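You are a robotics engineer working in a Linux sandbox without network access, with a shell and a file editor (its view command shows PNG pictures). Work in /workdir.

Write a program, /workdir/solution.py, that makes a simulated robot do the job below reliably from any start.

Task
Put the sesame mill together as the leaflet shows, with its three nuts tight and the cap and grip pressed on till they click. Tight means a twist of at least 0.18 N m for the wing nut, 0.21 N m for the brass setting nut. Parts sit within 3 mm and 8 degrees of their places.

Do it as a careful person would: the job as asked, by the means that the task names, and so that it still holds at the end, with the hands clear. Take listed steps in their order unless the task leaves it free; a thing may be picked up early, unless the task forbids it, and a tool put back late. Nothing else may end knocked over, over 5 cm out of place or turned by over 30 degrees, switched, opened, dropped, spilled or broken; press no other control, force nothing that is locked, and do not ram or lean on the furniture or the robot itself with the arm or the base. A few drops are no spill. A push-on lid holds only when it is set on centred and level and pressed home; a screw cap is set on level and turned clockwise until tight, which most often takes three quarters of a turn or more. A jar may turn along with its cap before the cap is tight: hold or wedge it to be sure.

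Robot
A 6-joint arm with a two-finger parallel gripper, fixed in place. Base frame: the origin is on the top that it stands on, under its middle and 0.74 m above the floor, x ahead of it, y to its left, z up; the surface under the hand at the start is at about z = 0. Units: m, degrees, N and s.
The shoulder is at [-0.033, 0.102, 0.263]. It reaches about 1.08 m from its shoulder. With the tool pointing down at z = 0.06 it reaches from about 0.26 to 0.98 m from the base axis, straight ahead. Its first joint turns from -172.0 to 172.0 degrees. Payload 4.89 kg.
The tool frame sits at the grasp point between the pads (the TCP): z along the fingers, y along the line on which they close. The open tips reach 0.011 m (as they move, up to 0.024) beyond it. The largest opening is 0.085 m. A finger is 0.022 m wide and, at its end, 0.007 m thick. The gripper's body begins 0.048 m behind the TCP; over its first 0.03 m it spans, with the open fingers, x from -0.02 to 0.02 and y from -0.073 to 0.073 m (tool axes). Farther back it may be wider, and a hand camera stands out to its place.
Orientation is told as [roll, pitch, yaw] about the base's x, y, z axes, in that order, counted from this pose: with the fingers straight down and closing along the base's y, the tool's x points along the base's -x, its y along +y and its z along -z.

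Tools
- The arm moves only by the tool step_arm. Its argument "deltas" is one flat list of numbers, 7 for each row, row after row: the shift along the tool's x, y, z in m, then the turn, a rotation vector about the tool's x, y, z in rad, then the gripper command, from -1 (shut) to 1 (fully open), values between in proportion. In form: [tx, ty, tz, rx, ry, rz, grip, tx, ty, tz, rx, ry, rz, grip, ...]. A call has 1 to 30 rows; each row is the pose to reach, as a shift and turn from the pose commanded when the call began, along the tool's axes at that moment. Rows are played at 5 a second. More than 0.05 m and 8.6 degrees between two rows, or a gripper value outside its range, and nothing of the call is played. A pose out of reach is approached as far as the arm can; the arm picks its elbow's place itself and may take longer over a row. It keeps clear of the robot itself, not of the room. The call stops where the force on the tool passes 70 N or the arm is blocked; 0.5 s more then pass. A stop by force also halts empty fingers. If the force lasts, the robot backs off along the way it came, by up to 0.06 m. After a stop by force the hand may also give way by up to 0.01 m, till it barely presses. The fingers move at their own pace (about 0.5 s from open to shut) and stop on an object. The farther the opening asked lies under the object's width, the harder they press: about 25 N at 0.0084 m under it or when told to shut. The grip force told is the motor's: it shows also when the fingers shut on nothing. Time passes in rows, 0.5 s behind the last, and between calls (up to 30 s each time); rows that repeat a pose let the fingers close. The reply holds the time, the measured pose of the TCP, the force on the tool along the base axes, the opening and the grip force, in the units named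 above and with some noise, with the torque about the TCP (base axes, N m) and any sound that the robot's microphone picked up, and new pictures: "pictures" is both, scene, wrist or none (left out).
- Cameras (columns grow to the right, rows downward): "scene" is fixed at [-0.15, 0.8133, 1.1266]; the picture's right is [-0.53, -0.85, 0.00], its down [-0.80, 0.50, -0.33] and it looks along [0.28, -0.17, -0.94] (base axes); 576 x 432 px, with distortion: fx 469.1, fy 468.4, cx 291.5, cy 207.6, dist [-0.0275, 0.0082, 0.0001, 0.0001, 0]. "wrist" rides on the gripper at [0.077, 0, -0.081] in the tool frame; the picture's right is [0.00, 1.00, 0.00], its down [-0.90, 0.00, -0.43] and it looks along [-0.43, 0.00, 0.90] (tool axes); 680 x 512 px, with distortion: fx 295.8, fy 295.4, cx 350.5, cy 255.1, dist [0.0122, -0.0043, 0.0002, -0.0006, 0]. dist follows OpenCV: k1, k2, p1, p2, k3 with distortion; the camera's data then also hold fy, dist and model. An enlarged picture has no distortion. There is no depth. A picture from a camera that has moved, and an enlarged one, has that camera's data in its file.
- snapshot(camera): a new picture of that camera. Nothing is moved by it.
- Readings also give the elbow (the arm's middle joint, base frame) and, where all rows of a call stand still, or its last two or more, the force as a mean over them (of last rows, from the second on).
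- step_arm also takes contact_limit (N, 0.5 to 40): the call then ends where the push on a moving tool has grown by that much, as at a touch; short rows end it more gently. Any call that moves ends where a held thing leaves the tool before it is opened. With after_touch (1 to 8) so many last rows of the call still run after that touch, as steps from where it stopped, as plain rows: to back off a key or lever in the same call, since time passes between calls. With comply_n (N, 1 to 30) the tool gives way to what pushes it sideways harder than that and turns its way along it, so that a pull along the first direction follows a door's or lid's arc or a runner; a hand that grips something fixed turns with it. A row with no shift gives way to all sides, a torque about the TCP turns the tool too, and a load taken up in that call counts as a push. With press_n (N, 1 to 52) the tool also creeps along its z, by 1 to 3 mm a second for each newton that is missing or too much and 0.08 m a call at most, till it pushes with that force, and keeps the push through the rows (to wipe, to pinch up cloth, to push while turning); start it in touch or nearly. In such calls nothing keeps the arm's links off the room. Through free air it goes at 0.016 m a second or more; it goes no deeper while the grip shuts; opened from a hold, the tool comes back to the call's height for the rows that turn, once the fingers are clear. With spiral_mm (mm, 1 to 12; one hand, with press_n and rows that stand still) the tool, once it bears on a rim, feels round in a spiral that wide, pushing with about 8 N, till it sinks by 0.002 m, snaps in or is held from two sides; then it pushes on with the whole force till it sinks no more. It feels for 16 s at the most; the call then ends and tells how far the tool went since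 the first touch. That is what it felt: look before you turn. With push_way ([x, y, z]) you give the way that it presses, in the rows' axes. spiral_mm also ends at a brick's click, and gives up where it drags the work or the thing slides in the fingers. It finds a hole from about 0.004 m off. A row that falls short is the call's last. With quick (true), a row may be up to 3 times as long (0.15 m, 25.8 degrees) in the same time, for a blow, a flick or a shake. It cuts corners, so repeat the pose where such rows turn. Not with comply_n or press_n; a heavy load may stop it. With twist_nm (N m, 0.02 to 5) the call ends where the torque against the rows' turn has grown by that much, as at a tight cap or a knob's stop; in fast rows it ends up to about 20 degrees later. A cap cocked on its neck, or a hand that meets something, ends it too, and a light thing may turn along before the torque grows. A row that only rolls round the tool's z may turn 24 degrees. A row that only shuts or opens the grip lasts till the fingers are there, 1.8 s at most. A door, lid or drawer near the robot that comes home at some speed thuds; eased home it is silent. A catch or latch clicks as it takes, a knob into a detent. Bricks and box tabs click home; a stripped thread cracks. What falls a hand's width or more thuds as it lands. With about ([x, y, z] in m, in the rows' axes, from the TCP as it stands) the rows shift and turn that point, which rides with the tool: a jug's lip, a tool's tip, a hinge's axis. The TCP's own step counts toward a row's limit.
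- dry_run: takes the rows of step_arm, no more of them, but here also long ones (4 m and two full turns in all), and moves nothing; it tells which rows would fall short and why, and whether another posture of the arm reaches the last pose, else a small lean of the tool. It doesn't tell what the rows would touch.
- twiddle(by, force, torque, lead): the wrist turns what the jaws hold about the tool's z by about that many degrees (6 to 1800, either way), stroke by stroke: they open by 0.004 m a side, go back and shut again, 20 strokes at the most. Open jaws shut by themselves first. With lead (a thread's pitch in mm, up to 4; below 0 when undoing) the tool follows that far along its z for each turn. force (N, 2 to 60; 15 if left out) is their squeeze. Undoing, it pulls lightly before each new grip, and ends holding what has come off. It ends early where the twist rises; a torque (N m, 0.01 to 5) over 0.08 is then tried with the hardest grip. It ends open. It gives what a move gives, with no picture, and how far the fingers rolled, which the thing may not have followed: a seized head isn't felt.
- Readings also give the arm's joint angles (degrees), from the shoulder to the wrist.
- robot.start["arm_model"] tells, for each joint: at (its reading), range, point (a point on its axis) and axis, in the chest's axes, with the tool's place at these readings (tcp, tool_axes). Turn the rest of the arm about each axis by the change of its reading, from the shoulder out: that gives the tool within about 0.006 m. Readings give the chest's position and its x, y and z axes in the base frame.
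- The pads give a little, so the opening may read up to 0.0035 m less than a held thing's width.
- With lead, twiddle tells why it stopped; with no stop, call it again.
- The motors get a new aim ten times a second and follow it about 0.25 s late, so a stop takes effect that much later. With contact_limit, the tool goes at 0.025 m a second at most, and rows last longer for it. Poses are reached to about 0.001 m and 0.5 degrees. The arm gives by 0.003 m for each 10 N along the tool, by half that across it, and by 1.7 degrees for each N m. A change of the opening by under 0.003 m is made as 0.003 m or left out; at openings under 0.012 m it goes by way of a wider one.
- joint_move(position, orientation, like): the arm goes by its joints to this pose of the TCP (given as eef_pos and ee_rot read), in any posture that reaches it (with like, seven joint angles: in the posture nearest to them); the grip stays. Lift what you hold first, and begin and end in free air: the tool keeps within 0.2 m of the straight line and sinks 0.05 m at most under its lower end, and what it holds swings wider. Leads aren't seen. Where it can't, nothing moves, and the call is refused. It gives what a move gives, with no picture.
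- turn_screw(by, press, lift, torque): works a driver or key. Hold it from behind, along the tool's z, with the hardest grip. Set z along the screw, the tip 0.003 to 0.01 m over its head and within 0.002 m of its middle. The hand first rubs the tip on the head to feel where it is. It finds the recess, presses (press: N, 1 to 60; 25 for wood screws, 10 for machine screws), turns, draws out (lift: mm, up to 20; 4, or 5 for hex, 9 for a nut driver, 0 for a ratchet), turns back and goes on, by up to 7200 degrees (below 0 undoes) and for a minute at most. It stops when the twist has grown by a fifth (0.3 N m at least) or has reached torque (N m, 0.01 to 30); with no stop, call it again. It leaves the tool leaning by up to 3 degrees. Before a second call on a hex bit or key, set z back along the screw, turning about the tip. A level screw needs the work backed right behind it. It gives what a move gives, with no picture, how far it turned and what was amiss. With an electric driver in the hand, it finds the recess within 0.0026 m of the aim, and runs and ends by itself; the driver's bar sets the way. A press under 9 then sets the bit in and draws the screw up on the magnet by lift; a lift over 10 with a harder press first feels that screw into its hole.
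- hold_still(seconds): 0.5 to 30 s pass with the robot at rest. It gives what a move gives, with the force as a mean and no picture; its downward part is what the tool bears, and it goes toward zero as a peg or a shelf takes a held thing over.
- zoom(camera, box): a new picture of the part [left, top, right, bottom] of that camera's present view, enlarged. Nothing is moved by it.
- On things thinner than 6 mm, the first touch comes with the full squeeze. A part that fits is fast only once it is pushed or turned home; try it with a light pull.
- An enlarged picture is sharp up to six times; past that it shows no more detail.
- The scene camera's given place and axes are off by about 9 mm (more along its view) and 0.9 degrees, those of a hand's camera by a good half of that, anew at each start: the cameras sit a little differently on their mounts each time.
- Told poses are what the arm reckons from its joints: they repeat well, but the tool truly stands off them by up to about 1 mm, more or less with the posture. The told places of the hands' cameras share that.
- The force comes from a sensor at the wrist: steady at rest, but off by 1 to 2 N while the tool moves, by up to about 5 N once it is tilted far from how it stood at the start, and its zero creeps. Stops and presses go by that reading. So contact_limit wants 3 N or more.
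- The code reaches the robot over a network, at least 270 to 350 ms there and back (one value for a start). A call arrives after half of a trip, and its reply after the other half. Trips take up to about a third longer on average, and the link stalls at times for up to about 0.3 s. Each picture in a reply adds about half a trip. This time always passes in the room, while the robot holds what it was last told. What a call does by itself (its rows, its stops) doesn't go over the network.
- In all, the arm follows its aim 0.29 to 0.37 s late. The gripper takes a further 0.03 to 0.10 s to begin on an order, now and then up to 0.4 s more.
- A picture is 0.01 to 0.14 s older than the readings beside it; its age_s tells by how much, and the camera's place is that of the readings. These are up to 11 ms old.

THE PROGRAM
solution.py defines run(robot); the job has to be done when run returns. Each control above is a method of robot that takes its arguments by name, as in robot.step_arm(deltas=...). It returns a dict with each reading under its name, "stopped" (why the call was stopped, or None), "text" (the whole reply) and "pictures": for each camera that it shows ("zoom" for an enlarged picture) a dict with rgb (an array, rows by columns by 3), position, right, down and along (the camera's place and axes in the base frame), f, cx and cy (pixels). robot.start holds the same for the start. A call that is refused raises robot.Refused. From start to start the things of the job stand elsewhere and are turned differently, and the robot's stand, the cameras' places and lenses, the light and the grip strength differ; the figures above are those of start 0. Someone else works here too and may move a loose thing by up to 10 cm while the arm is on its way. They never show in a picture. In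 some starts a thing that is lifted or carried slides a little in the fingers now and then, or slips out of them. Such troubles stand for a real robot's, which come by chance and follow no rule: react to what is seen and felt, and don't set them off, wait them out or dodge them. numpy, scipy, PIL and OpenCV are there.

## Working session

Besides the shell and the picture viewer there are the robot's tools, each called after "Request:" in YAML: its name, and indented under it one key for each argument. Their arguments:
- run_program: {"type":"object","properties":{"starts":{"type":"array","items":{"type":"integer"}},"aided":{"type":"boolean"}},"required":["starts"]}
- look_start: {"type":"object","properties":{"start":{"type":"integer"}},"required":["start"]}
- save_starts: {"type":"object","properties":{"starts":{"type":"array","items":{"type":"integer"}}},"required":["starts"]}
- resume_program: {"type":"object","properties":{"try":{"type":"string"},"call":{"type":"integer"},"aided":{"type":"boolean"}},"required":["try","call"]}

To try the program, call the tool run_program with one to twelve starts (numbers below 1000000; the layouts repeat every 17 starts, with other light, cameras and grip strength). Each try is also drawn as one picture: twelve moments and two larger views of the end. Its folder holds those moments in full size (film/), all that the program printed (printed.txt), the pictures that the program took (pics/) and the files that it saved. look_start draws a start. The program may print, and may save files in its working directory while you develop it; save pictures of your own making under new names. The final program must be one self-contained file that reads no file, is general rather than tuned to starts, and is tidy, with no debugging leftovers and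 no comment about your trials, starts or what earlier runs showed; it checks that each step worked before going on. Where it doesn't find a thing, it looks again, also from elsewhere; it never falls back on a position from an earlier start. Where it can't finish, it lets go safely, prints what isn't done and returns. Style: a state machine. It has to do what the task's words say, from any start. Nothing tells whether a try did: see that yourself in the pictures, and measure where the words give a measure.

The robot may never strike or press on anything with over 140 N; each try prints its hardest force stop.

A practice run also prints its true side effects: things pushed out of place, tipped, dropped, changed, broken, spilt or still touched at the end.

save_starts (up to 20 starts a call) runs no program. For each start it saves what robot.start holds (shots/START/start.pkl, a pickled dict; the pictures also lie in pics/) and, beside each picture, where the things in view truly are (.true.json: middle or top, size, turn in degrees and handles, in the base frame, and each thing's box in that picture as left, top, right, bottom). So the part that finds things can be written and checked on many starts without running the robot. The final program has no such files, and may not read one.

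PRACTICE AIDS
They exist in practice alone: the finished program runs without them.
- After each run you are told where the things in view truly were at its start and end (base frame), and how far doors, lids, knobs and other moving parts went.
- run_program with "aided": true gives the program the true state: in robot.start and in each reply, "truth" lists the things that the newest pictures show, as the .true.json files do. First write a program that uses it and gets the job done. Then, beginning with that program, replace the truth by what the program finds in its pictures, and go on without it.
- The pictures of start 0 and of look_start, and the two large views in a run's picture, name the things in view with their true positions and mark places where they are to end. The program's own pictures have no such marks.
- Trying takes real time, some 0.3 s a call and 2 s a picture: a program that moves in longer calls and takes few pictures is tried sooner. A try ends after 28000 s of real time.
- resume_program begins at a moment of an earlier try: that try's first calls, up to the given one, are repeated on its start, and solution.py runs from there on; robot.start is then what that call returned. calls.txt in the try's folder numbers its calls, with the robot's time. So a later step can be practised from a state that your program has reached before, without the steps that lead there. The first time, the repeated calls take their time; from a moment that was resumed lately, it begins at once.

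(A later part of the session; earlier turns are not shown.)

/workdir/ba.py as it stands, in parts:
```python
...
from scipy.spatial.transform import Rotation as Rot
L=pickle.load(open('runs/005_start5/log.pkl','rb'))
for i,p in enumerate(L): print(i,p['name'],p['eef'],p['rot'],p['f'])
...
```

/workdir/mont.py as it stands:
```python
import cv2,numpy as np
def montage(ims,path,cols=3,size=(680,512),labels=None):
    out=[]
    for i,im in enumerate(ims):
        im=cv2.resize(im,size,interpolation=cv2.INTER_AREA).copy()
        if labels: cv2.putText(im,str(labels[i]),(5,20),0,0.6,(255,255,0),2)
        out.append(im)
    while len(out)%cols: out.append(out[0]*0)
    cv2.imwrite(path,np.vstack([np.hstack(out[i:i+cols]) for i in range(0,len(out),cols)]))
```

```bash
cd /workdir; grep -v -E '^(eef_pos|ee_rot|contact_force|torque|finger_gap|gripper_force|joint|elbow|chest|STOP)' runs/006_start5/printed.txt | cut -c1-900 | head -90; grep -A6 '^STOP' runs/006_start5/printed.txt | grep -E 'eef_pos|finger_gap' | paste - -; python3 -c "
import pickle,json
for i in (0,17,5,22,8,25,42,59,9,26):
    s=pickle.load(open(f'shots/{i}/start.pkl','rb'))
    T=json.load(open(f'shots/{i}/pics/000_scene.true.json'))['things']
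    w=s['pictures']['wrist']
    print(i,s['eef_pos'],s['pictures']['scene']['position'],w['f'],w['cx'],w['cy'],w['dist'],[(t['centre'],t['yaw']) for t in T if 'housing' in t['name']])
"
```

```text
a 1.8 [-1.5 -0.1 -0.1] [-0.2 -0.1 -0. ] [-0.7, 0.8, 0.3] 0.0853 0.0
h 3.1 [-1.  -0.3  0. ] [0. 0. 0.] [-0.5, 0.5, 0.4] 0.0853 0.0
h 4.5 [-1.  -0.3 -0.1] [0. 0. 0.] [-0.3, 0.4, 0.4] 0.0853 0.0
h 5.8 [-1.  -0.3 -0.1] [0. 0. 0.] [-0.5, 0.3, 0.5] 0.0853 0.0
yaw0 7.4 [-0.3  0.  -0.6] [-0.1  0.1 -0.1] [-0.3, 0.4, 0.1] 0.0853 0.1
   cam [ 77.44   0.32 -81.87] [-4.301e-01  2.000e-04  9.029e-01]
h 8.8 [-0.4  0.  -0.1] [ 0.   0.  -0.1] [-0.3, 0.2, 0.2] 0.0853 0.0
h 10.7 [-0.4  0.  -0.1] [ 0.   0.  -0.1] [-0.3, 0.4, 0.4] 0.0853 0.0
   cam [ 77.3    0.37 -81.8 ] [-4.300e-01 -7.000e-04  9.029e-01]
yaw60 13.7 [-0.5  0.1 -0.3] [0.05 0.09 0.2 ] [-0.1, 0.2, 0.0] 0.0853 0.1
   cam [ 76.77   0.78 -81.8 ] [-0.4295 -0.0013  0.9031]
h 15.2 [-0.5  0.1 -0.3] [0.05 0.09 0.  ] [-0.2, 0.3, 0.0] 0.0853 0.1
h 17.0 [-0.5  0.1 -0.3] [0.05 0.09 0.  ] [-0.2, 0.3, 0.0] 0.0853 0.1
   cam [ 76.73   0.64 -81.8 ] [-4.296e-01 -8.000e-04  9.031e-01]
yaw120 20.0 [-0.6  0.1 -0.5] [-0.1   0.17 -0.  ] [0.1, 0.7, 0.8] 0.0853 0.1
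   cam [ 76.53   0.13 -82.  ] [-4.301e-01 -3.000e-04  9.028e-01]
h 21.5 [-0.5  0.1 -0.4] [-0.1   0.17 -0.1 ] [0.2, 0.6, 0.9] 0.0853 0.0
h 23.3 [-0.6  0.1 -0.4] [-0.1   0.17 -0.1 ] [0.2, 0.6, 0.9] 0.0853 0.0
   cam [ 7.648e+01  8.000e-02 -8.190e+01] [-4.302e-01 -5.000e-04  9.028e-01]
yaw180 26.4 [-0.6  0.1 -0.1] [-0.2  0.1  0. ] [-0.8, 0.0, 0.0] 0.0853 0.0
   cam [ 76.46  -0.31 -81.84] [-4.299e-01  5.000e-04  9.029e-01]
h 27.9 [-0.6  0.1 -0.1] [-0.2  0.1 -0.1] [-0.8, 0.1, 0.2] 0.0853 0.0
h 29.7 [-0.6  0.1 -0.1] [-0.2  0.1 -0.1] [-0.8, 0.0, 0.1] 0.0853 0.1
   cam [ 76.46  -0.35 -81.74] [-4.300e-01  6.000e-04  9.029e-01]
yaw90 33.5 [-0.7  0.2 -0.4] [ 0.   0.1 -0. ] [-0.4, 0.2, 0.7] 0.0853 0.0
   cam [ 76.5    0.54 -81.5 ] [-4.307e-01  6.000e-04  9.025e-01]
h 35.0 [-0.7  0.2 -0.4] [-0.   0.2  0.1] [-0.5, 0.3, 0.7] 0.0853 0.1
h 36.8 [-0.7  0.2 -0.5] [-0.   0.2  0.1] [-0.4, 0.4, 0.8] 0.0853 0.0
   cam [ 76.5    0.62 -81.6 ] [-4.306e-01 -6.000e-04  9.026e-01]
yaw-30 41.3 [-0.6  0.3 -0.1] [-0.05 -0.09 -0.  ] [0.2, 0.5, 0.7] 0.0853 0.0
   cam [ 7.759e+01  4.000e-02 -8.174e+01] [-4.307e-01 -4.000e-04  9.025e-01]
h 42.8 [-0.6  0.3 -0.1] [-0.05 -0.09  0.1 ] [0.2, 0.3, 0.7] 0.0853 0.1
h 44.6 [-0.6  0.3 -0.1] [-0.05 -0.09  0.1 ] [0.2, 0.3, 0.5] 0.0853 0.0
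   cam [ 77.54   0.09 -81.74] [-0.4307 -0.      0.9025]
yaw-90 47.6 [-0.6  0.3 -0.3] [-0.2  0.  -0.1] [-0.2, 0.2, 0.0] 0.0853 0.0
   cam [ 77.11  -0.44 -81.97] [-4.302e-01 -7.000e-04  9.028e-01]
h 49.1 [-0.6  0.3 -0.3] [-0.2 -0.   0. ] [-0.4, 0.3, 0.2] 0.0853 0.1
h 50.9 [-0.6  0.3 -0.3] [-0.2 -0.   0. ] [-0.3, 0.3, 0.2] 0.0853 0.0
   cam [ 77.11  -0.4  -81.97] [-4.301e-01 -6.000e-04  9.028e-01]
h 56.6 [-0.6 -0.3  0.1] [-0.  -0.2 -0.2] [0.2, 0.6, 0.0] 0.0853 0.1
   cam [ 77.52   0.43 -81.67] [-0.4302 -0.0012  0.9028]
h 60.4 [-0.2 -0.5  0.1] [-0.  -0.2 -0.2] [-0.8, 0.0, -0.6] 0.0853 0.1
   cam [ 77.32   0.53 -81.87] [-0.4299 -0.0014  0.9029]
h 64.3 [-0.7 -0.2  0.1] [-0.  -0.2 -0.2] [-0.6, 1.5, 0.3] 0.0853 0.0
   cam [ 77.12   0.53 -81.67] [-0.43   -0.0014  0.9029]
h 68.5 [-0.9 -0.2  0.1] [-0.  -0.2 -0.2] [0.2, 0.6, -0.2] 0.0853 0.1
   cam [ 77.32   0.23 -81.47] [-0.4301 -0.0012  0.9028]
h 75.4 [-0.26 -0.3  -0.17] [0.17 0.2  0.2 ] [1.1, -0.8, -0.1] 0.0853 0.0
   cam [ 77.12   0.17 -81.85] [-4.307e-01 -8.000e-04  9.025e-01]
h 82.5 [-0.1  -0.1  -0.29] [0.06 0.   0.18] [2.5, -0.3, -0.7] 0.0853 0.0
   cam [ 76.98   0.34 -82.21] [-4.302e-01 -5.000e-04  9.027e-01]
h 91.2 [-0.7   0.14  0.34] [-0.1   0.07 -0.23] [-1.2, 1.5, 1.8] 0.0853 0.0
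   cam [ 76.3    0.16 -81.54] [-4.291e-01  8.000e-04  9.032e-01]
h 98.5 [-0.48  0.11  0.03] [-0.04 -0.08  0.35] [-0.3, -0.7, 0.7] 0.0853 0.1
   cam [ 76.64   0.49 -81.66] [-4.304e-01 -7.000e-04  9.026e-01]
h 106.3 [-0.38  0.    0.07] [ 0.  -0.2  0.1] [-0.6, 1.5, 0.2] 0.0853 0.0
   cam [ 77.09   0.36 -81.48] [-4.297e-01 -2.000e-04  9.029e-01]
small[0.0003, 0, 0] 109.7 [-0.5 -0.5  0. ] [0.2 0.2 0.1] [0.4, 0.3, 0.1] 0.0853 0.0
small[0.0003, 0, 0] 110.9 [-0.8 -0.5  0. ] [0.2 0.2 0.1] [0.3, 0.4, 0.2] 0.0853 0.1
small[-0.0003, 0, 0] 112.1 [-0.5 -0.5  0. ] [0.2 0.2 0.1] [0.4, 0.3, 0.1] 0.0853 0.0
small[0, 0.0003, 0] 113.3 [-0.4  0.2  0.1] [0.2 0.2 0.2] [0.5, 0.6, -0.2] 0.0853 0.1
small[0, -0.0003, 0] 114.4 [-0.4  0.4  0. ] [0.2 0.2 0.2] [0.6, 1.0, -0.3] 0.0853 0.0
small[0, 0, 0.0003] 115.6 [-0.4  0.4 -0.3] [0.2 0.2 0.2] [0.3, 0.9, 0.0] 0.0853 0.1
small[0, 0, -0.0003] 116.8 [-0.4  0.4  0. ] [0.2 0.2 0.2] [0.5, 0.7, -0.2] 0.0853 0.0
{'stopped': None, 'text': 'would fall short: row 1 (row 1: joint 3 at its end (1 is at the shoulder); short by 0.08 m and 0.0 degrees; no clear posture reaches the last pose from here)', 'would fall short': 'row 1 (row 1: joint 3 at its end (1 is at the shoulder); short by 0.08 m and 0.0 degrees; no clear posture reaches the last pose from here)', 'pictures': {}}
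time: 120.2
out of reach, approached as far as the arm can: row 9 (row 9: joint 3 at its end (1 is at the shoulder); short by 0.04 m and 0.0 degrees)
back 124.9 [ 0.   1.2 -0.9] [ 0.1 -0.3  0.1] [-0.8, 1.1, -0.3] 0.0853 0.0
g1 126.6 [ 0.3  0.8 -1.6] [ 0.  -0.2  0.1] [-0.1, 0.1, 1.2] 0.0853 0.0
stopped in row 14: the force on the tool changed by as much as was asked; the commanded pose now lies on the row's line, as far along as the tool got
touch 131.6 [0. 0. 0.] [-0.   0.   0.1] [-0.6, 0.2, 0.1] 0.0853 0.4
g0.6 133.4 [-0.1  0.  -0.3] [ 0.   0.  -0.4] [-0.2, 0.5, -0.5] 0.0685 0.0
stopped in row 12: the force on the tool changed by as much as was asked; the commanded pose now lies on the row's line, as far along as the tool got
touch 137.9 [0. 0. 0.] [0. 0. 0.] [0.2, 0.6, 0.8] 0.0685 0.1
g0.2 139.7 [ 0.   0.3 -0.1] [0. 0. 0.] [0.1, 0.9, -0.5] 0.0512 0.0
stopped in row 10: the force on the tool changed by as much as was asked; the commanded pose now lies on the row's line, as far along as the tool got
touch 143.8 [ 0.  -0.1  0.1] [0. 0. 0.] [0.1, 0.2, 1.5] 0.0512 0.0
g-0.2 145.6 [-0.1 -0.1 -0.3] [0. 0. 0.] [-0.1, 0.2, 0.4] 0.034 0.1
stopped in row 8: the force on the tool changed by as much as was asked; the commanded pose now lies on the row's line, as far along as the tool got
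touch 149.3 [ 0.  -0.1  0. ] [0. 0. 0.] [-0.7, 0.3, 0.5] 0.034 0.0
g-0.6 151.1 [-0.5 -0.2  0.1] [0. 0. 0.] [0.1, 0.3, -0.4] 0.0168 0.1
stopped in row 8: the force on the tool changed by as much as was asked; the commanded pose now lies on the row's line, as far along as the tool got
touch 154.8 [-0.1  0.   0. ] [0. 0. 0.] [-0.4, 1.0, 0.8] 0.0168 0.1
g-0.8 156.6 [-0.1 -0.3 -0.1] [0. 0. 0.] [-0.1, 0.3, 0.0] 0.0075 0.0
stopped in row 8: the force on the tool changed by as much as was asked; the commanded pose now lies on the row's line, as far along as the tool got
touch 160.3 [0. 0. 0.] [ 0.1 -0.   0. ] [-0.6, 1.1, 1.2] 0.0075 0.2
g-1 162.1 [-0.1  0.2 -0.5] [0. 0. 0.] [-0.6, 0.6, 0.1] 0.0 19.6
stopped in row 8: the force on the tool changed by as much as was asked; the commanded pose now lies on the row's line, as far along as the tool got
touch 165.8 [0. 0. 0.] [0. 0. 0.] [0.2, 0.0, 0.7] 0.0 18.8
eef_pos: [-0.0001, 0.6008, 0.0108]	finger_gap: 0.0853
eef_pos: [-0.0, 0.6, 0.0167]	finger_gap: 0.0685
eef_pos: [-0.0, 0.6003, 0.0208]	finger_gap: 0.0512
eef_pos: [0.0006, 0.5999, 0.0232]	finger_gap: 0.034
eef_pos: [-0.0005, 0.5997, 0.0243]	finger_gap: 0.0168
eef_pos: [-0.0001, 0.5999, 0.0243]	finger_gap: 0.0075
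eef_pos: [-0.0, 0.6, 0.0239]	finger_gap: 0.0
0 [0.2553, 0.3583, 0.3205] [-0.15    0.8133  1.1266] 295.8 350.5 255.1 [ 0.0122 -0.0043  0.0002 -0.0006  0.    ] [([0.401, 0.924, 0.022], -124.0)]
17 [-0.0707, 0.5506, 0.3446] [-0.4391 -0.0815  0.5909] 295.8 350.5 255.1 [ 0.0122 -0.0043  0.0002 -0.0006  0.    ] [([0.401, 0.924, 0.022], -124.0)]
5 [0.3694, 0.4438, 0.3406] [-0.0163  0.5769  1.1524] 295.8 350.5 255.1 [ 0.0122 -0.0043  0.0002 -0.0006  0.    ] [([0.28, 0.937, 0.022], -64.0)]
22 [-0.0855, 0.6217, 0.3596] [-0.475   0.0097  0.6022] 295.8 350.5 255.1 [ 0.0122 -0.0043  0.0002 -0.0006  0.    ] [([0.28, 0.937, 0.022], -64.0)]
8 [0.2623, 0.5087, 0.3832] [0.6049 0.8271 1.3927] 295.8 350.5 255.1 [ 0.0122 -0.0043  0.0002 -0.0006  0.    ] [([0.859, 0.486, 0.022], -108.0)]
25 [0.5888, -0.1217, 0.3336] [0.1831 0.4695 1.4116] 295.8 350.5 255.1 [ 0.0122 -0.0043  0.0002 -0.0006  0.    ] [([0.859, 0.486, 0.022], -108.0)]
42 [0.6134, 0.0924, 0.3158] [-0.3317  0.4969  0.4198] 295.8 350.5 255.1 [ 0.0122 -0.0043  0.0002 -0.0006  0.    ] [([0.859, 0.486, 0.022], -108.0)]
59 [0.5953, -0.1825, 0.373] [0.233  0.3424 1.1108] 295.8 350.5 255.1 [ 0.0122 -0.0043  0.0002 -0.0006  0.    ] [([0.859, 0.486, 0.022], -108.0)]
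9 [-0.2038, 0.475, 0.393] [-0.4398 -0.0671  0.4728] 295.8 350.5 255.1 [ 0.0122 -0.0043  0.0002 -0.0006  0.    ] [([0.28, 0.955, 0.022], -77.0)]
26 [0.0832, 0.5142, 0.3581] [-0.504  -0.0325  0.3702] 295.8 350.5 255.1 [ 0.0122 -0.0043  0.0002 -0.0006  0.    ] [([0.28, 0.955, 0.022], -77.0)]
```

```bash
cd /workdir; cat > fit0.py <<'EOF'
import numpy as np, cv2
from scipy.optimize import least_squares
from scipy.spatial.transform import Rotation as Rot
from lib0 import rot_of
C0=np.array([0.0769,0,-0.0818]); M0=np.array([[0,1,0],[-0.9028,0,-0.4301],[-0.4301,0,0.9028]]).T
u,s,v=np.linalg.svd(M0); M0=u@v
def ortho(M):
    u,s,v=np.linalg.svd(M); return u@v
class V:
    def __init__(s,p,mode='cam'):
        s.rgb=p['rgb']; s.f,s.cx,s.cy=p['f'],p['cx'],p['cy']; s.name=p.get('name')
        Rc=ortho(np.array([p['right'],p['down'],p['along']],float).T)
        s.R=Rc@M0.T; s.p=np.array(p['position'])-s.R@C0
        if mode=='eef': s.p=np.array(p['eef'])
        s.img=cv2.GaussianBlur(np.sqrt(s.rgb.astype(np.float32)/255+0.02),(0,0),0.8)
    def cam(s,m):
        return s.p+s.R@(C0+m[:3]), s.R@M0@Rot.from_rotvec(m[3:6]).as_matrix()
    def proj(s,X,m):
        c,R=s.cam(m); d=(X-c)@R
        f=s.f*(1+(m[6] if len(m)>6 else 0))
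        return d[...,:2]/d[...,2:]*f+[s.cx,s.cy]
    def ray(s,uv,m):
        c,R=s.cam(m); d=R@np.array([(uv[0]-s.cx)/s.f,(uv[1]-s.cy)/s.f,1]); return c,d/np.linalg.norm(d)
    def onz(s,uv,z,m):
        c,d=s.ray(uv,m); return c+d*(z-c[2])/d[2]
def tri(obs,m):
    A=np.zeros((3,3));b=np.zeros(3)
    for v,uv in obs:
        c,d=v.ray(uv,m); P=np.eye(3)-np.outer(d,d); A+=P; b+=P@c
    X=np.linalg.solve(A,b); return X,[np.round(v.proj(X,m)-uv,1).tolist() for v,uv in obs]
def circle(r,z,n=40,c=(0,0),a0=0,a1=360):
    a=np.radians(a0+(np.arange(n)+.5)*(a1-a0)/n)
    return np.c_[c[0]+r*np.cos(a),c[1]+r*np.sin(a),np.full(n,z)], np.c_[-np.sin(a),np.cos(a),0*a]
def line(a,b,n):
    a=np.array(a,float);b=np.array(b,float);t=(np.arange(n)[:,None]+.5)/n
    return a+(b-a)*t, np.tile((b-a)/np.linalg.norm(b-a),(n,1))
def cat(l): return np.vstack([x[0] for x in l]),np.vstack([x[1] for x in l])
def search(v,uv,tan,rng):
    n=np.c_[-tan[:,1],tan[:,0]]
    s=np.arange(-rng-1,rng+1.01,0.5); t=np.array([-1.5,0,1.5])
    P=uv[:,None,None,:]+n[:,None,None,:]*s[None,:,None,None]+tan[:,None,None,:]*t[None,None,:,None]
    P=P.astype(np.float32).reshape(len(uv),-1,2)
    I=cv2.remap(v.img,P[...,0],P[...,1],cv2.INTER_CUBIC,borderMode=cv2.BORDER_REPLICATE).reshape(len(uv),len(s),3,3).mean(2)
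    g=np.linalg.norm(I[:,2:]-I[:,:-2],axis=2); s=s[1:-1]
    w=g*np.exp(-0.5*(s/rng)**2*1.5); w[:,[0,-1]]=0
    pk=np.zeros_like(g,bool); pk[:,1:-1]=(g[:,1:-1]>=g[:,:-2])&(g[:,1:-1]>g[:,2:])
    k=np.argmax(w*pk,1).clip(1,len(s)-2); i=np.arange(len(uv))
    a,b,c=g[i,k-1],g[i,k],g[i,k+1]
    off=s[k]+0.5*np.clip(0.5*(a-c)/np.minimum(a-2*b+c,-1e-9),-1,1)
    h,wd=v.img.shape[:2]
    ok=(b>0.012)&pk[i,k]&(uv[:,0]>3)&(uv[:,0]<wd-4)&(uv[:,1]>3)&(uv[:,1]<h-4)
    return uv+n*off[:,None],n,ok
def fit(views,model,x0,ranges,mount,prior=None,scale=None):
    x=np.array(x0,float)
    for rng in ranges:
        obs=[]
        for v in views:
            P,T=model(x,v); m=mount(x,v); uv=v.proj(P,m); t=v.proj(P+T*1e-4,m)-uv; t/=np.linalg.norm(t,axis=1)[:,None]+1e-12
            obs.append(search(v,uv,t,rng))
        def res(y):
            r=[(((v.proj(model(y,v)[0],mount(y,v))-q)*n).sum(1))[ok] for v,(q,n,ok) in zip(views,obs)]
            if prior: r.append(prior(y))
            return np.concatenate(r)
        sol=least_squares(res,x,loss='cauchy',f_scale=max(0.3,rng/6),x_scale=1e-3 if scale is None else scale,diff_step=None,max_nfev=15)
        x=sol.x
    per=[(((v.proj(model(x,v)[0],mount(x,v))-q)*n).sum(1))[ok] for v,(q,n,ok) in zip(views,obs)]
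    return x,per
def overlay(v,P,m,up=2):
    im=cv2.resize(v.rgb[:,:,::-1],None,fx=up,fy=up,interpolation=cv2.INTER_CUBIC)
    for q in (v.proj(P,m)+.5)*up-.5:
        if np.all(np.abs(q)<5000): cv2.circle(im,(int(round(q[0]*16)),int(round(q[1]*16))),20,(255,0,255),-1,cv2.LINE_AA,4)
    return im
def place(PT,x,y,yaw,z=0):
    R=Rot.from_euler('z',yaw).as_matrix(); return PT[0]@R.T+[x,y,z],PT[1]@R.T
EOF
cat > cal.py <<'EOF'
import pickle,sys
from fit0 import *
from mont import montage
L=pickle.load(open('runs/006_start5/log.pkl','rb'))
mode=sys.argv[1]
vs=[V(p,mode) for p in L]
m=np.zeros(6)
# rough from dark holes
obs=[]
for v in vs:
    g=v.rgb.astype(int); green=((g[...,1]>g[...,0]+15)&(g[...,1]>g[...,2]+5)).astype(np.uint8)
    print(v.name,v.f,v.p.round(4))
montage([v.rgb[:,:,::-1] for v in vs],'tmp/a.png',4,(453,341),[f'{i}' for i in range(len(vs))])
EOF
python3 cal.py cam
```

```text
cal0 620.1 [0.2692 0.5903 0.2199]
cal60 619.1 [0.269  0.5905 0.2196]
cal120 617.6 [0.2691 0.5904 0.2197]
cal180 620.3 [0.269  0.5904 0.2198]
cal90 620.1 [0.2687 0.5906 0.2193]
cal-30 620.1 [0.2689 0.5907 0.2199]
cal-90 619.0 [0.2689 0.5905 0.2199]
cal0 623.1 [0.1688 0.59   0.2   ]
cal0 842.9 [0.1994 0.5899 0.3202]
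cal0 635.3 [0.1991 0.5002 0.22  ]
cal0 635.8 [0.1987 0.6799 0.2198]
cal0_30 700.0 [0.1297 0.5898 0.2184]
cal0_55 700.0 [0.0842 0.5902 0.1464]
cal90_45 700.0 [0.2691 0.4198 0.1781]
cal60_30 700.0 [0.1994 0.4695 0.2186]
cal0_-25 769.6 [0.3023 0.5903 0.3039]
```

View /workdir/tmp/a.png

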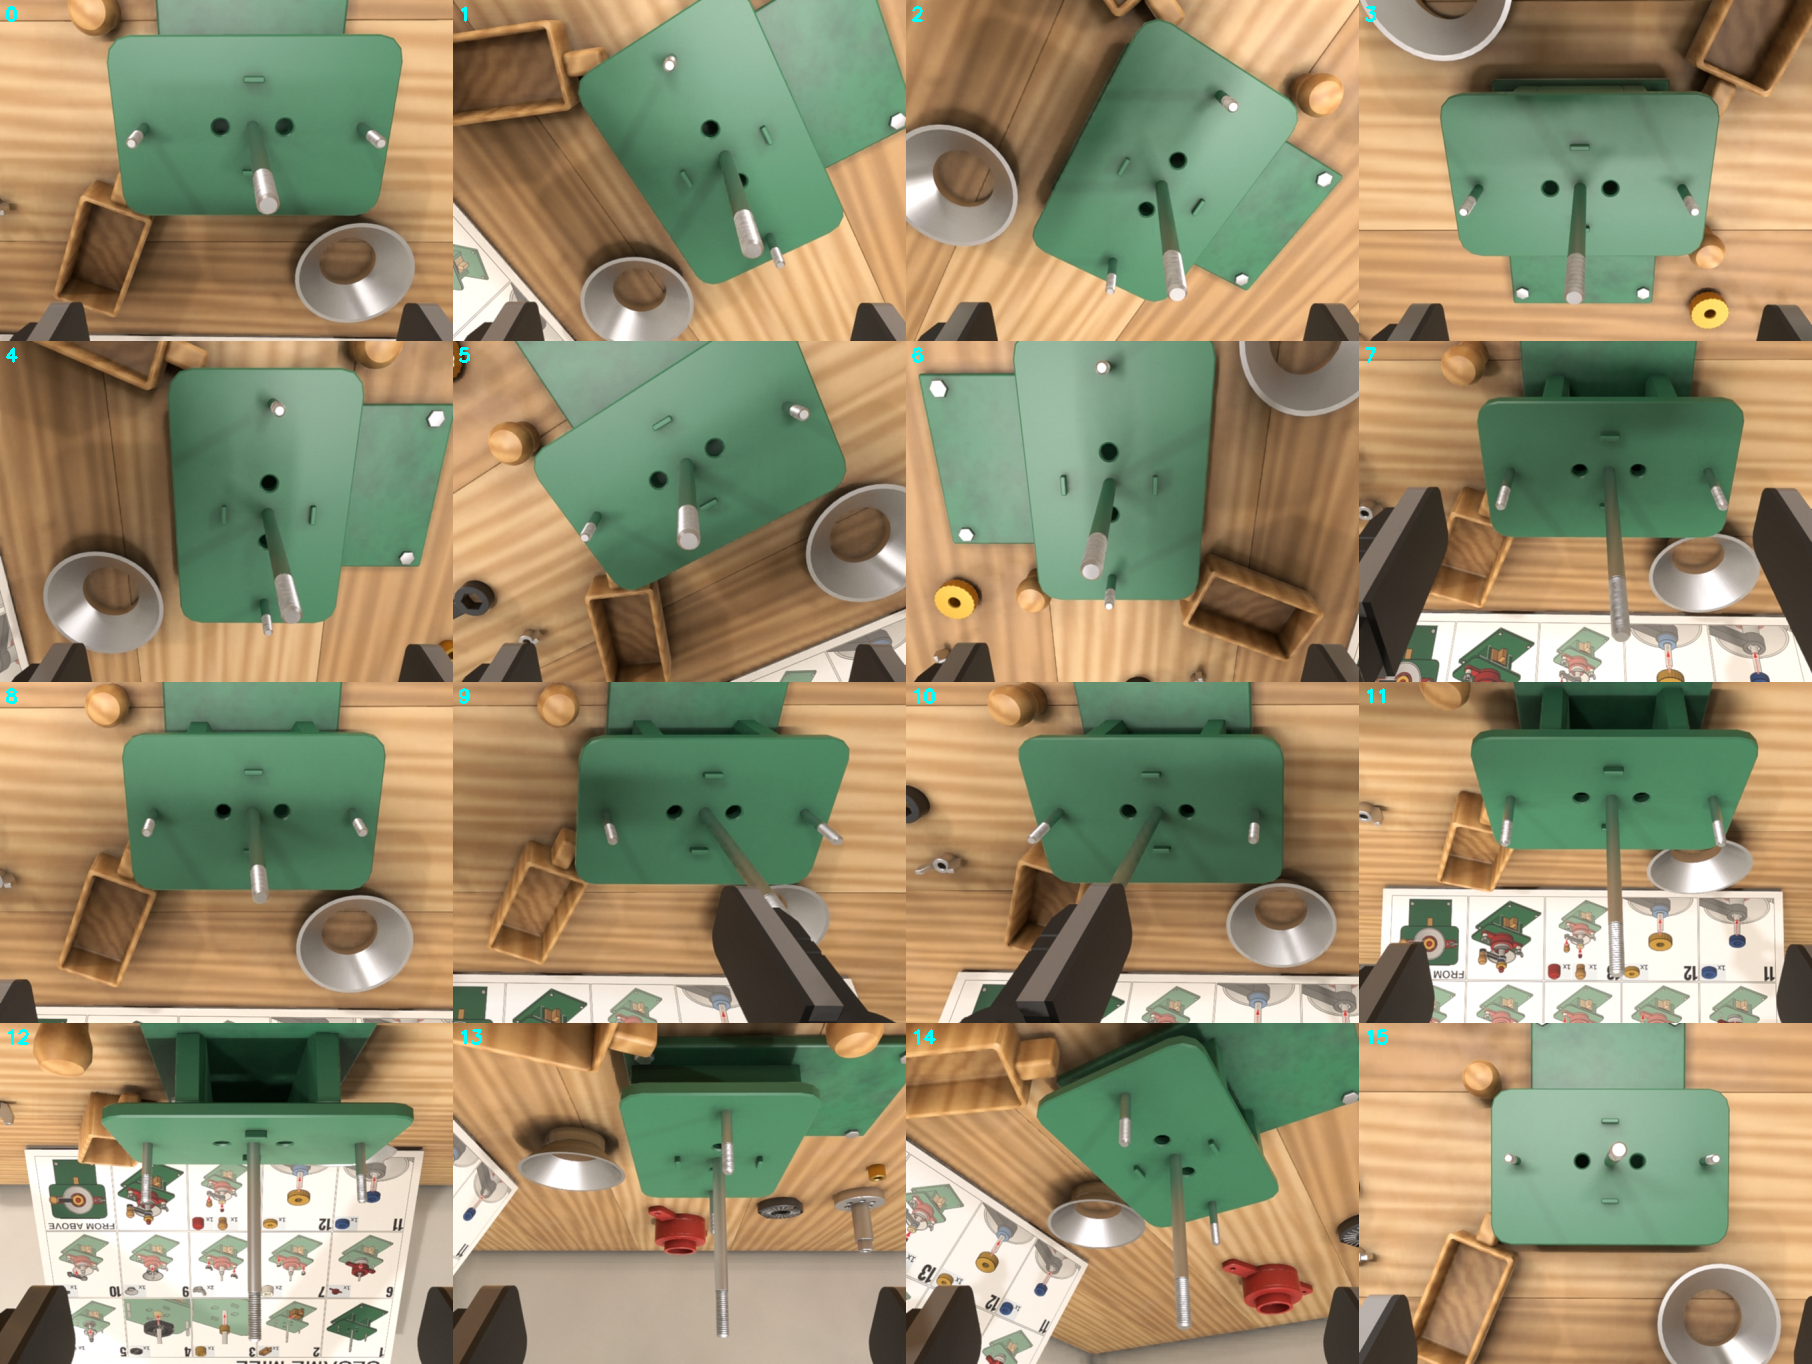

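```bash
cd /workdir; cat > cal.py <<'EOF'
import pickle,sys
from fit0 import *
from mont import montage
np.set_printoptions(suppress=True,precision=4,linewidth=160)
L=pickle.load(open('runs/006_start5/log.pkl','rb'))
mode=sys.argv[1]
vs=[V(p,mode) for p in L]
pts={'h-':[(220,126),(1610,188),(1178,160),(269,482),(223,811),(1582,1161),(1581,797),(675,811)],
'h+':[(285,126),(1550,188),(1146,209),(1108,452),(281,811),(1637,1161),(1641,797),(733,811)],
'ax':[(267,205),(1177,293),(1575,297),(291,616),(1618,1150),(723,1336),(255,1338),(1091,571)],
's-':[(131,143),(1695,212),(1508,1159),(728,1172)],'s+':[(380,143),(1464,212),(1716,1159)]}
O={k:[(vs[int(x//453)+4*int(y//341)],np.array([(x%453+.5)*1.501-.5,(y%341+.5)*1.501-.5])) for x,y in l] for k,l in pts.items()}
def res(m): return np.concatenate([np.ravel([v.proj(tri(o,m)[0],m)-uv for v,uv in o]) for o in O.values()])
m=least_squares(res,np.zeros(6),x_scale=1e-3).x; print(m, np.std(res(m)))
for k,o in O.items(): print(k,tri(o,m)[0])
c=(tri(O['h-'],m)[0]+tri(O['h+'],m)[0])/2
def model(x,v):
    zd,hy,hr,a,b=x[10:15]
    l=[circle(hr,zd,24,(0,hy)),circle(hr,zd,24,(0,-hy))]
    for s in (1,-1):
        l+=[line((s*a,-b+.016,zd),(s*a,b-.016,zd),30),line((-a+.016,s*b,zd),(a-.016,s*b,zd),20)]
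    return place(cat(l),*x[7:10])
x0=np.r_[m,0,c[0],c[1],0,c[2],0.019,0.005,0.054,0.082]
for freef in (0,1):
    x,per=fit(vs,model,x0,[8,5,3,2,2],lambda x,v:x[:7],prior=lambda y:np.array([y[6]*(1e5 if not freef else 0)]))
    print(x[:7],x[7:]*1000); print([round(float(np.median(np.abs(p))),2) for p in per])
    if not freef: xx=x; pickle.dump(x,open('tmp/cal5.pkl','wb'))
montage([overlay(vs[i],model(xx,vs[i])[0],xx[:7]) for i in (0,11)],'tmp/a.png',2,(1020,768))
EOF
python3 cal.py eef; python3 cal.py cam
```

```text
[-0.0011 -0.003   0.0043 -0.0091 -0.0111  0.0021] 0.5403339415533064
h- [0.2502 0.5802 0.0528]
h+ [0.2505 0.6182 0.0528]
ax [0.2506 0.5993 0.1676]
s- [0.2502 0.5353 0.0892]
s+ [0.2508 0.6632 0.089 ]
[-0.0011 -0.0033  0.0034 -0.0083 -0.0093 -0.0016 -0.    ] [250.5169 599.3171  -1.3926  53.1866  19.0117   4.748   57.9238  82.0083]
[0.22, 0.17, 0.22, 0.18, 0.24, 0.17, 0.15, 0.13, 0.26, 0.17, 0.23, 0.26, 0.52, 0.73, 0.35, 0.26]
[-0.0011 -0.0033  0.0034 -0.0083 -0.0093 -0.0016 -0.0001] [250.5177 599.3176  -1.4704  53.2135  19.0106   4.7466  57.9161  82.0049]
[0.23, 0.16, 0.23, 0.18, 0.22, 0.16, 0.16, 0.13, 0.26, 0.17, 0.23, 0.27, 0.5, 0.73, 0.38, 0.27]
[-0.0012 -0.0029  0.0045 -0.0088 -0.011   0.0017] 0.52087961774839
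h- [0.2498 0.5805 0.0529]
h+ [0.2501 0.6184 0.0529]
ax [0.2502 0.5996 0.1677]
s- [0.2499 0.5357 0.0893]
s+ [0.2504 0.6635 0.089 ]
[-0.0012 -0.0031  0.003  -0.0077 -0.0095 -0.0027 -0.    ] [250.0596 599.6259  -0.5283  53.358   19.0214   4.7448  57.8927  82.0462]
[0.28, 0.23, 0.19, 0.19, 0.29, 0.18, 0.26, 0.21, 0.17, 0.22, 0.18, 0.37, 0.75, 0.32, 0.18, 0.34]
[-0.0013 -0.0031  0.0032 -0.0077 -0.0095 -0.0027 -0.0009] [250.0575 599.6265  -0.5205  53.3603  19.0201   4.7449  57.894   82.049 ]
[0.25, 0.23, 0.21, 0.17, 0.29, 0.17, 0.26, 0.21, 0.16, 0.21, 0.16, 0.36, 0.72, 0.32, 0.19, 0.33]
```

View /workdir/tmp/a.png

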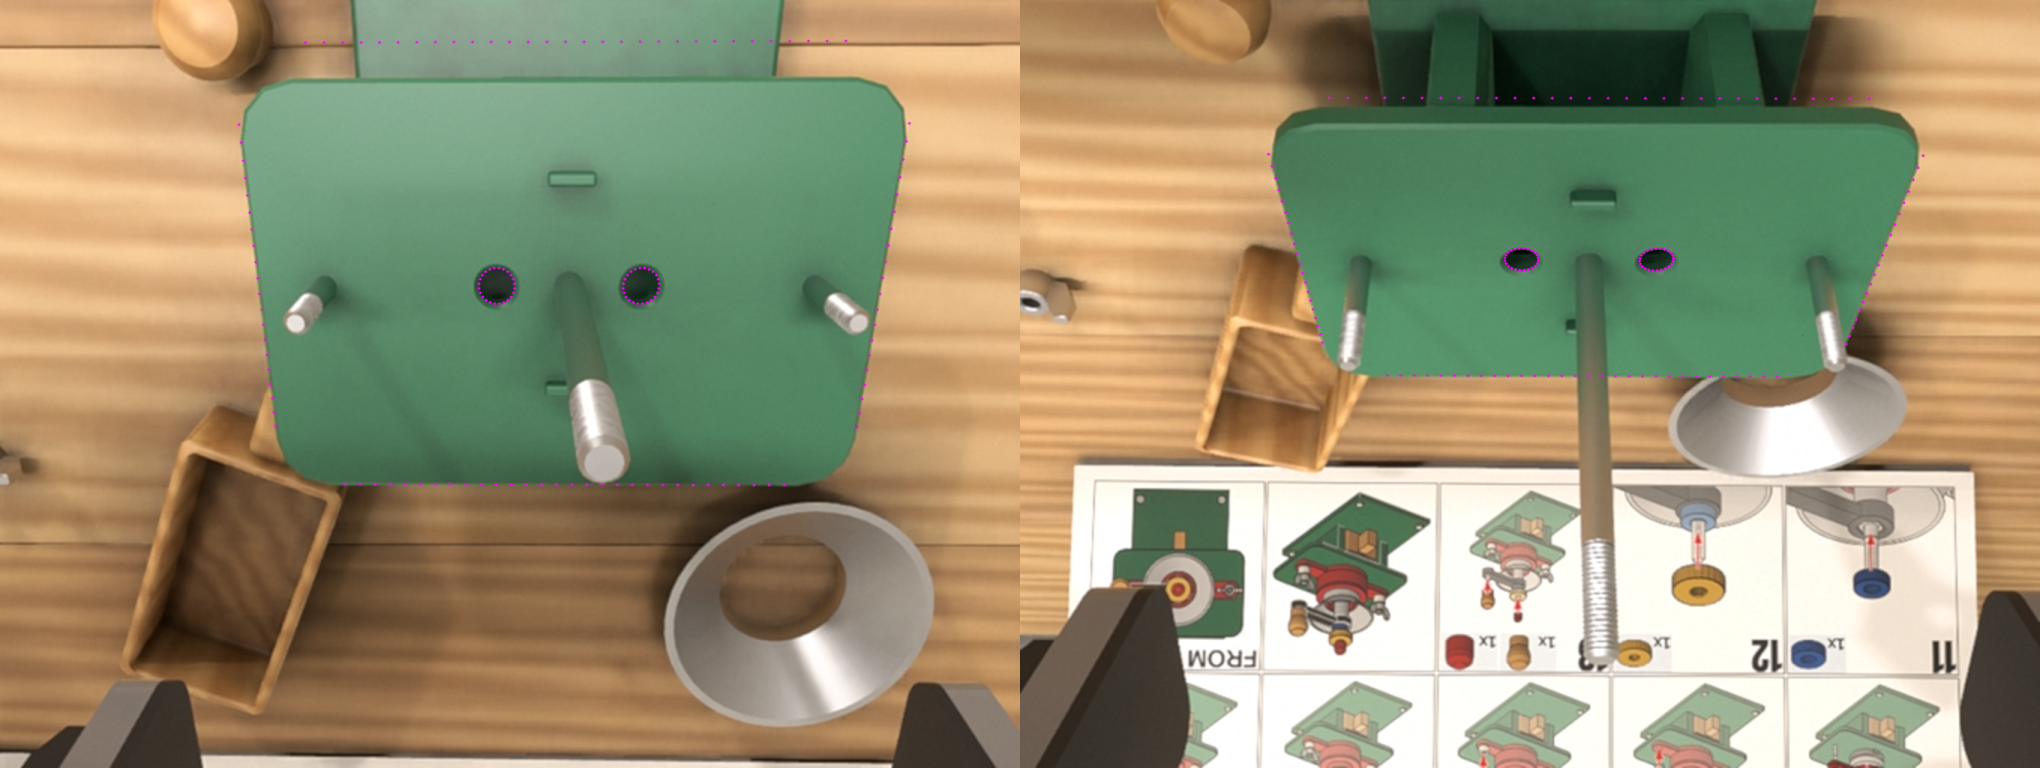

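```bash
cd /workdir; cat > rect.py <<'EOF'
import pickle,sys
from fit0 import *
from mont import montage
np.set_printoptions(suppress=True,precision=4,linewidth=160)
X=pickle.load(open('tmp/cal5.pkl','rb')); m=X[:7]
def rect(v,o,ex,ey,xr,yr,m=m,size=680,grid=None,label=''):
    s=size/(xr[1]-xr[0]); H=int((yr[1]-yr[0])*s)
    xs=xr[0]+(np.arange(size)+.5)/s; ys=yr[1]-(np.arange(H)+.5)/s
    P=np.array(o)+xs[None,:,None]*np.array(ex)*1e-3+ys[:,None,None]*np.array(ey)*1e-3
    uv=v.proj(P,m).astype(np.float32); im=cv2.remap(v.rgb[:,:,::-1],uv[...,0],uv[...,1],cv2.INTER_CUBIC)
    grid=grid or (10 if s<9 else 5 if s<16 else 2)
    ov=im.copy()
    for x in np.arange(np.ceil(xr[0]/grid)*grid,xr[1],grid):
        u=int((x-xr[0])*s); cv2.line(ov,(u,0),(u,H),(255,255,0),1); cv2.putText(im,f'{x:.0f}',(u+1,12),0,0.4,(0,0,0),1)
    for y in np.arange(np.ceil(yr[0]/grid)*grid,yr[1],grid):
        u=int((yr[1]-y)*s); cv2.line(ov,(0,u),(size,u),(255,255,0),1); cv2.putText(im,f'{y:.0f}',(1,u-1),0,0.4,(0,0,0),1)
    im=cv2.addWeighted(im,0.7,ov,0.3,0); cv2.putText(im,label,(40,H-8),0,0.6,(0,0,255),1)
    return im
def top(v,c,yaw,z,xr,yr,**k):
    a=np.radians(yaw); return rect(v,[c[0],c[1],z*1e-3],[np.cos(a),np.sin(a),0],[-np.sin(a),np.cos(a),0],xr,yr,**k)
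def side(v,c,xr,yr,yaw=None,off=0,**k):
    if yaw is None:
        d=np.array(c[:2])-v.cam(k.get('m',m))[0][:2]; yaw=np.degrees(np.arctan2(d[1],d[0]))-90
    a=np.radians(yaw); n=np.array([-np.sin(a),np.cos(a),0])
    return rect(v,np.array([c[0],c[1],0])+n*off*1e-3,[np.cos(a),np.sin(a),0],[0,0,1],xr,yr,**k)
def sheet(ims,path,cols=3):
    H=max(i.shape[0] for i in ims); W=max(i.shape[1] for i in ims)
    ims=[cv2.copyMakeBorder(i,0,H-i.shape[0],0,W-i.shape[1],0) for i in ims]
    while len(ims)%cols: ims.append(ims[0]*0)
    cv2.imwrite(path,np.vstack([np.hstack(ims[i:i+cols]) for i in range(0,len(ims),cols)]))
A=[V(p) for p in pickle.load(open('runs/005_start5/log.pkl','rb'))]
B=[V(p) for p in pickle.load(open('runs/006_start5/log.pkl','rb'))]
c0=X[7:9]
EOF
python3 -c "
from rect import *
sheet([top(A[2],c0,90,54,(-90,90),(-65,70),label='deck z54'),top(A[2],c0,90,8,(-90,90),(5,140),label='plate z8'),
side(B[12],c0,(-75,75),(0,112),yaw=-90,off=-49,label='front plane u=-49'),
side(B[12],c0,(-75,75),(0,112),yaw=-90,off=-45,label='front plane u=-45'),
side(B[12],c0,(-90,90),(45,180),yaw=-90,label='u=0'),
side(B[13],c0,(-90,90),(-10,125),yaw=0,off=-42,label='side v=-42')],'tmp/a.png')
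"
```

```text
(no output)
```

View /workdir/tmp/a.png

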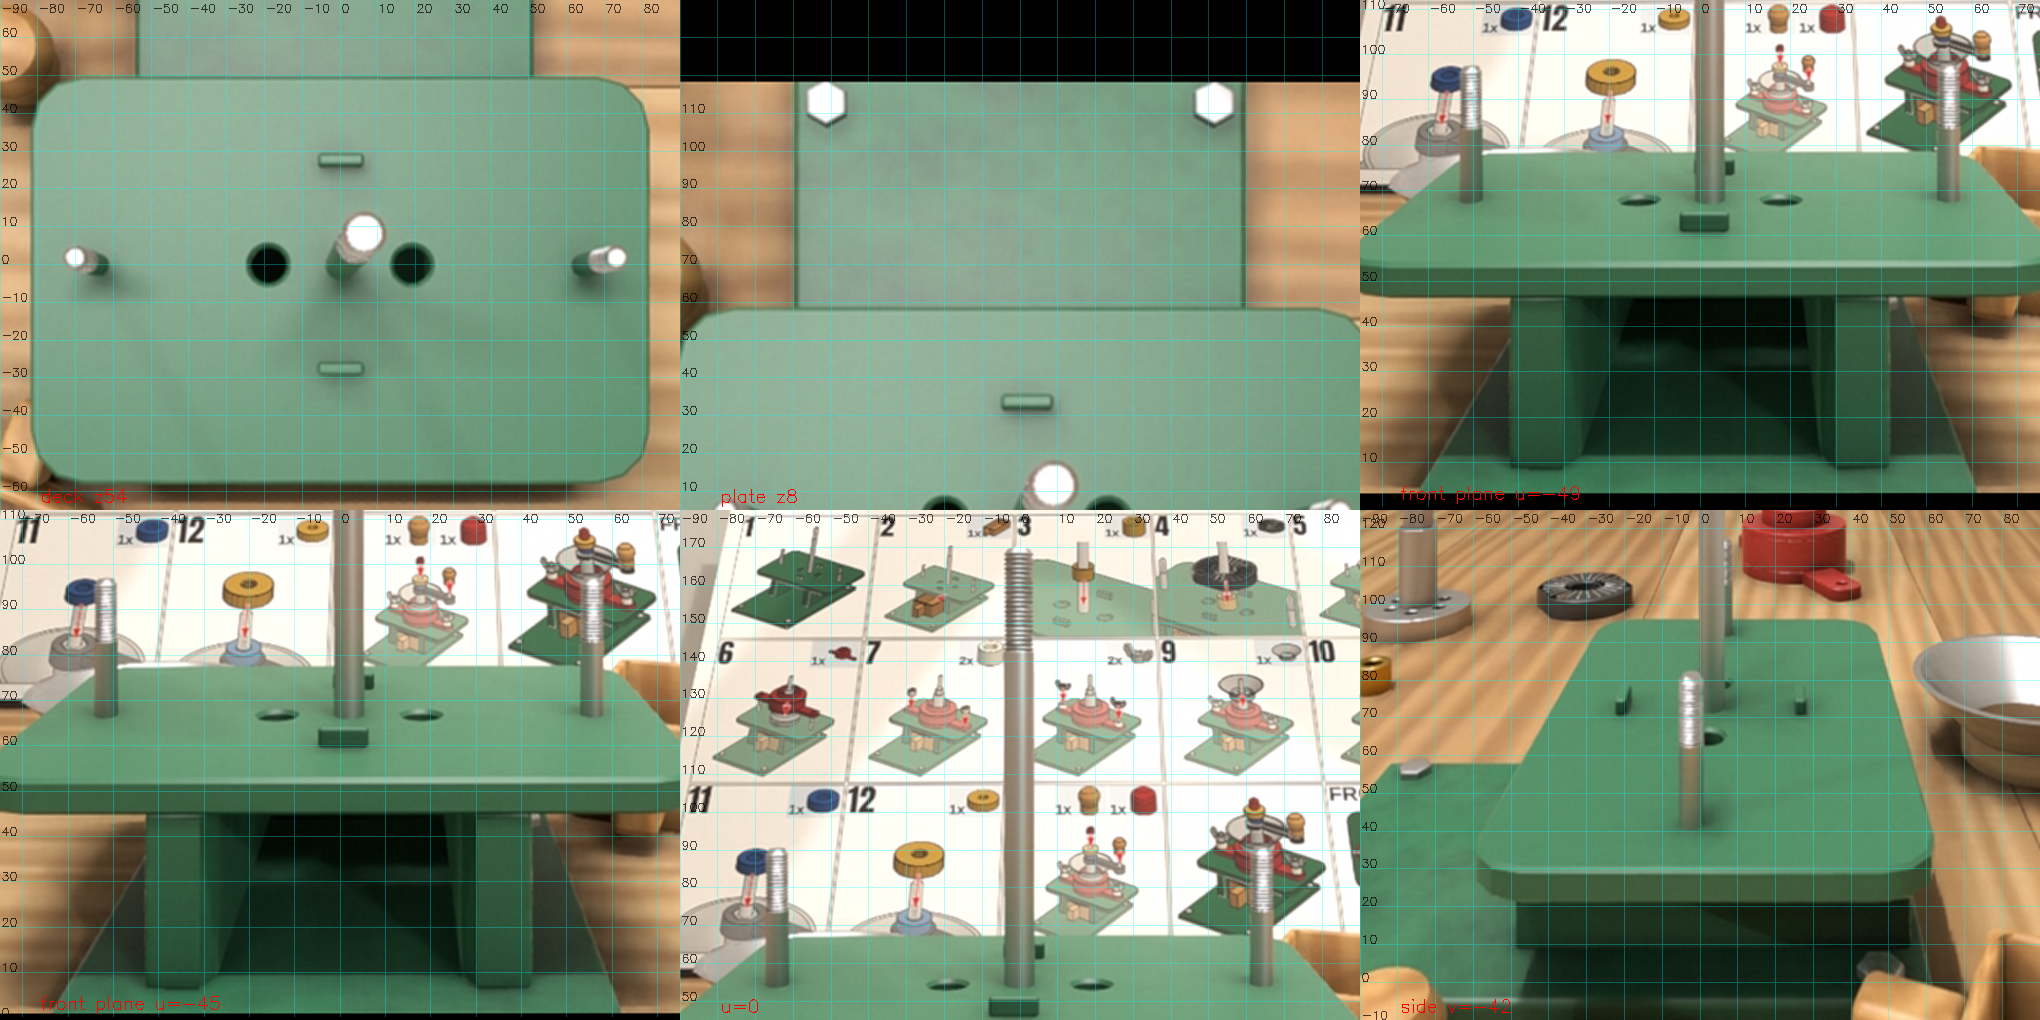

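```bash
cd /workdir; python3 -c "
from rect import *
def T(i,c,yaw,z,r,**k): return top(A[i],c,yaw,z,(-r,r),(-r*.75,r*.75),label=f'{A[i].name} z={z}',**k)
def S(i,c,r,z0=-3,**k): return side(A[i],c,(-r,r),(z0,z0+1.5*r),label=A[i].name,**k)
dr=(.344,.494);bu=(.083,.743);di=(.155,.863);ru=(.07,.829);ho=(.28,.937);sp=(.216,.236);hp=(.369,.681);cr=(.267,.355);co=(.08,.355);wn=(.098,.425);gr=(.188,.505);nu=(.12,.491);ca=(.177,.374)
sheet([T(24,dr,-112+90,34,66),S(25,dr,66,z0=-20,yaw=-22,off=-7),T(26,bu,0,13,12),T(28,di,-58,12,40),T(30,ru,-82,67,16),S(31,ru,50)],'tmp/a.png')
sheet([T(32,ho,-64,44,40),T(32,ho,-64,8,80),S(33,ho,45),T(36,hp,0,32,62),S(37,hp,50,z0=-15),T(38,cr,-92,12,52)],'tmp/b.png')
sheet([T(42,wn,-79,12,19),S(42,wn,19,yaw=-79),S(45,gr,30),S(47,nu,19,z0=-6),S(49,ca,15),T(41,co,0,8,15)],'tmp/c.png')
"
```

```text
(no output)
```

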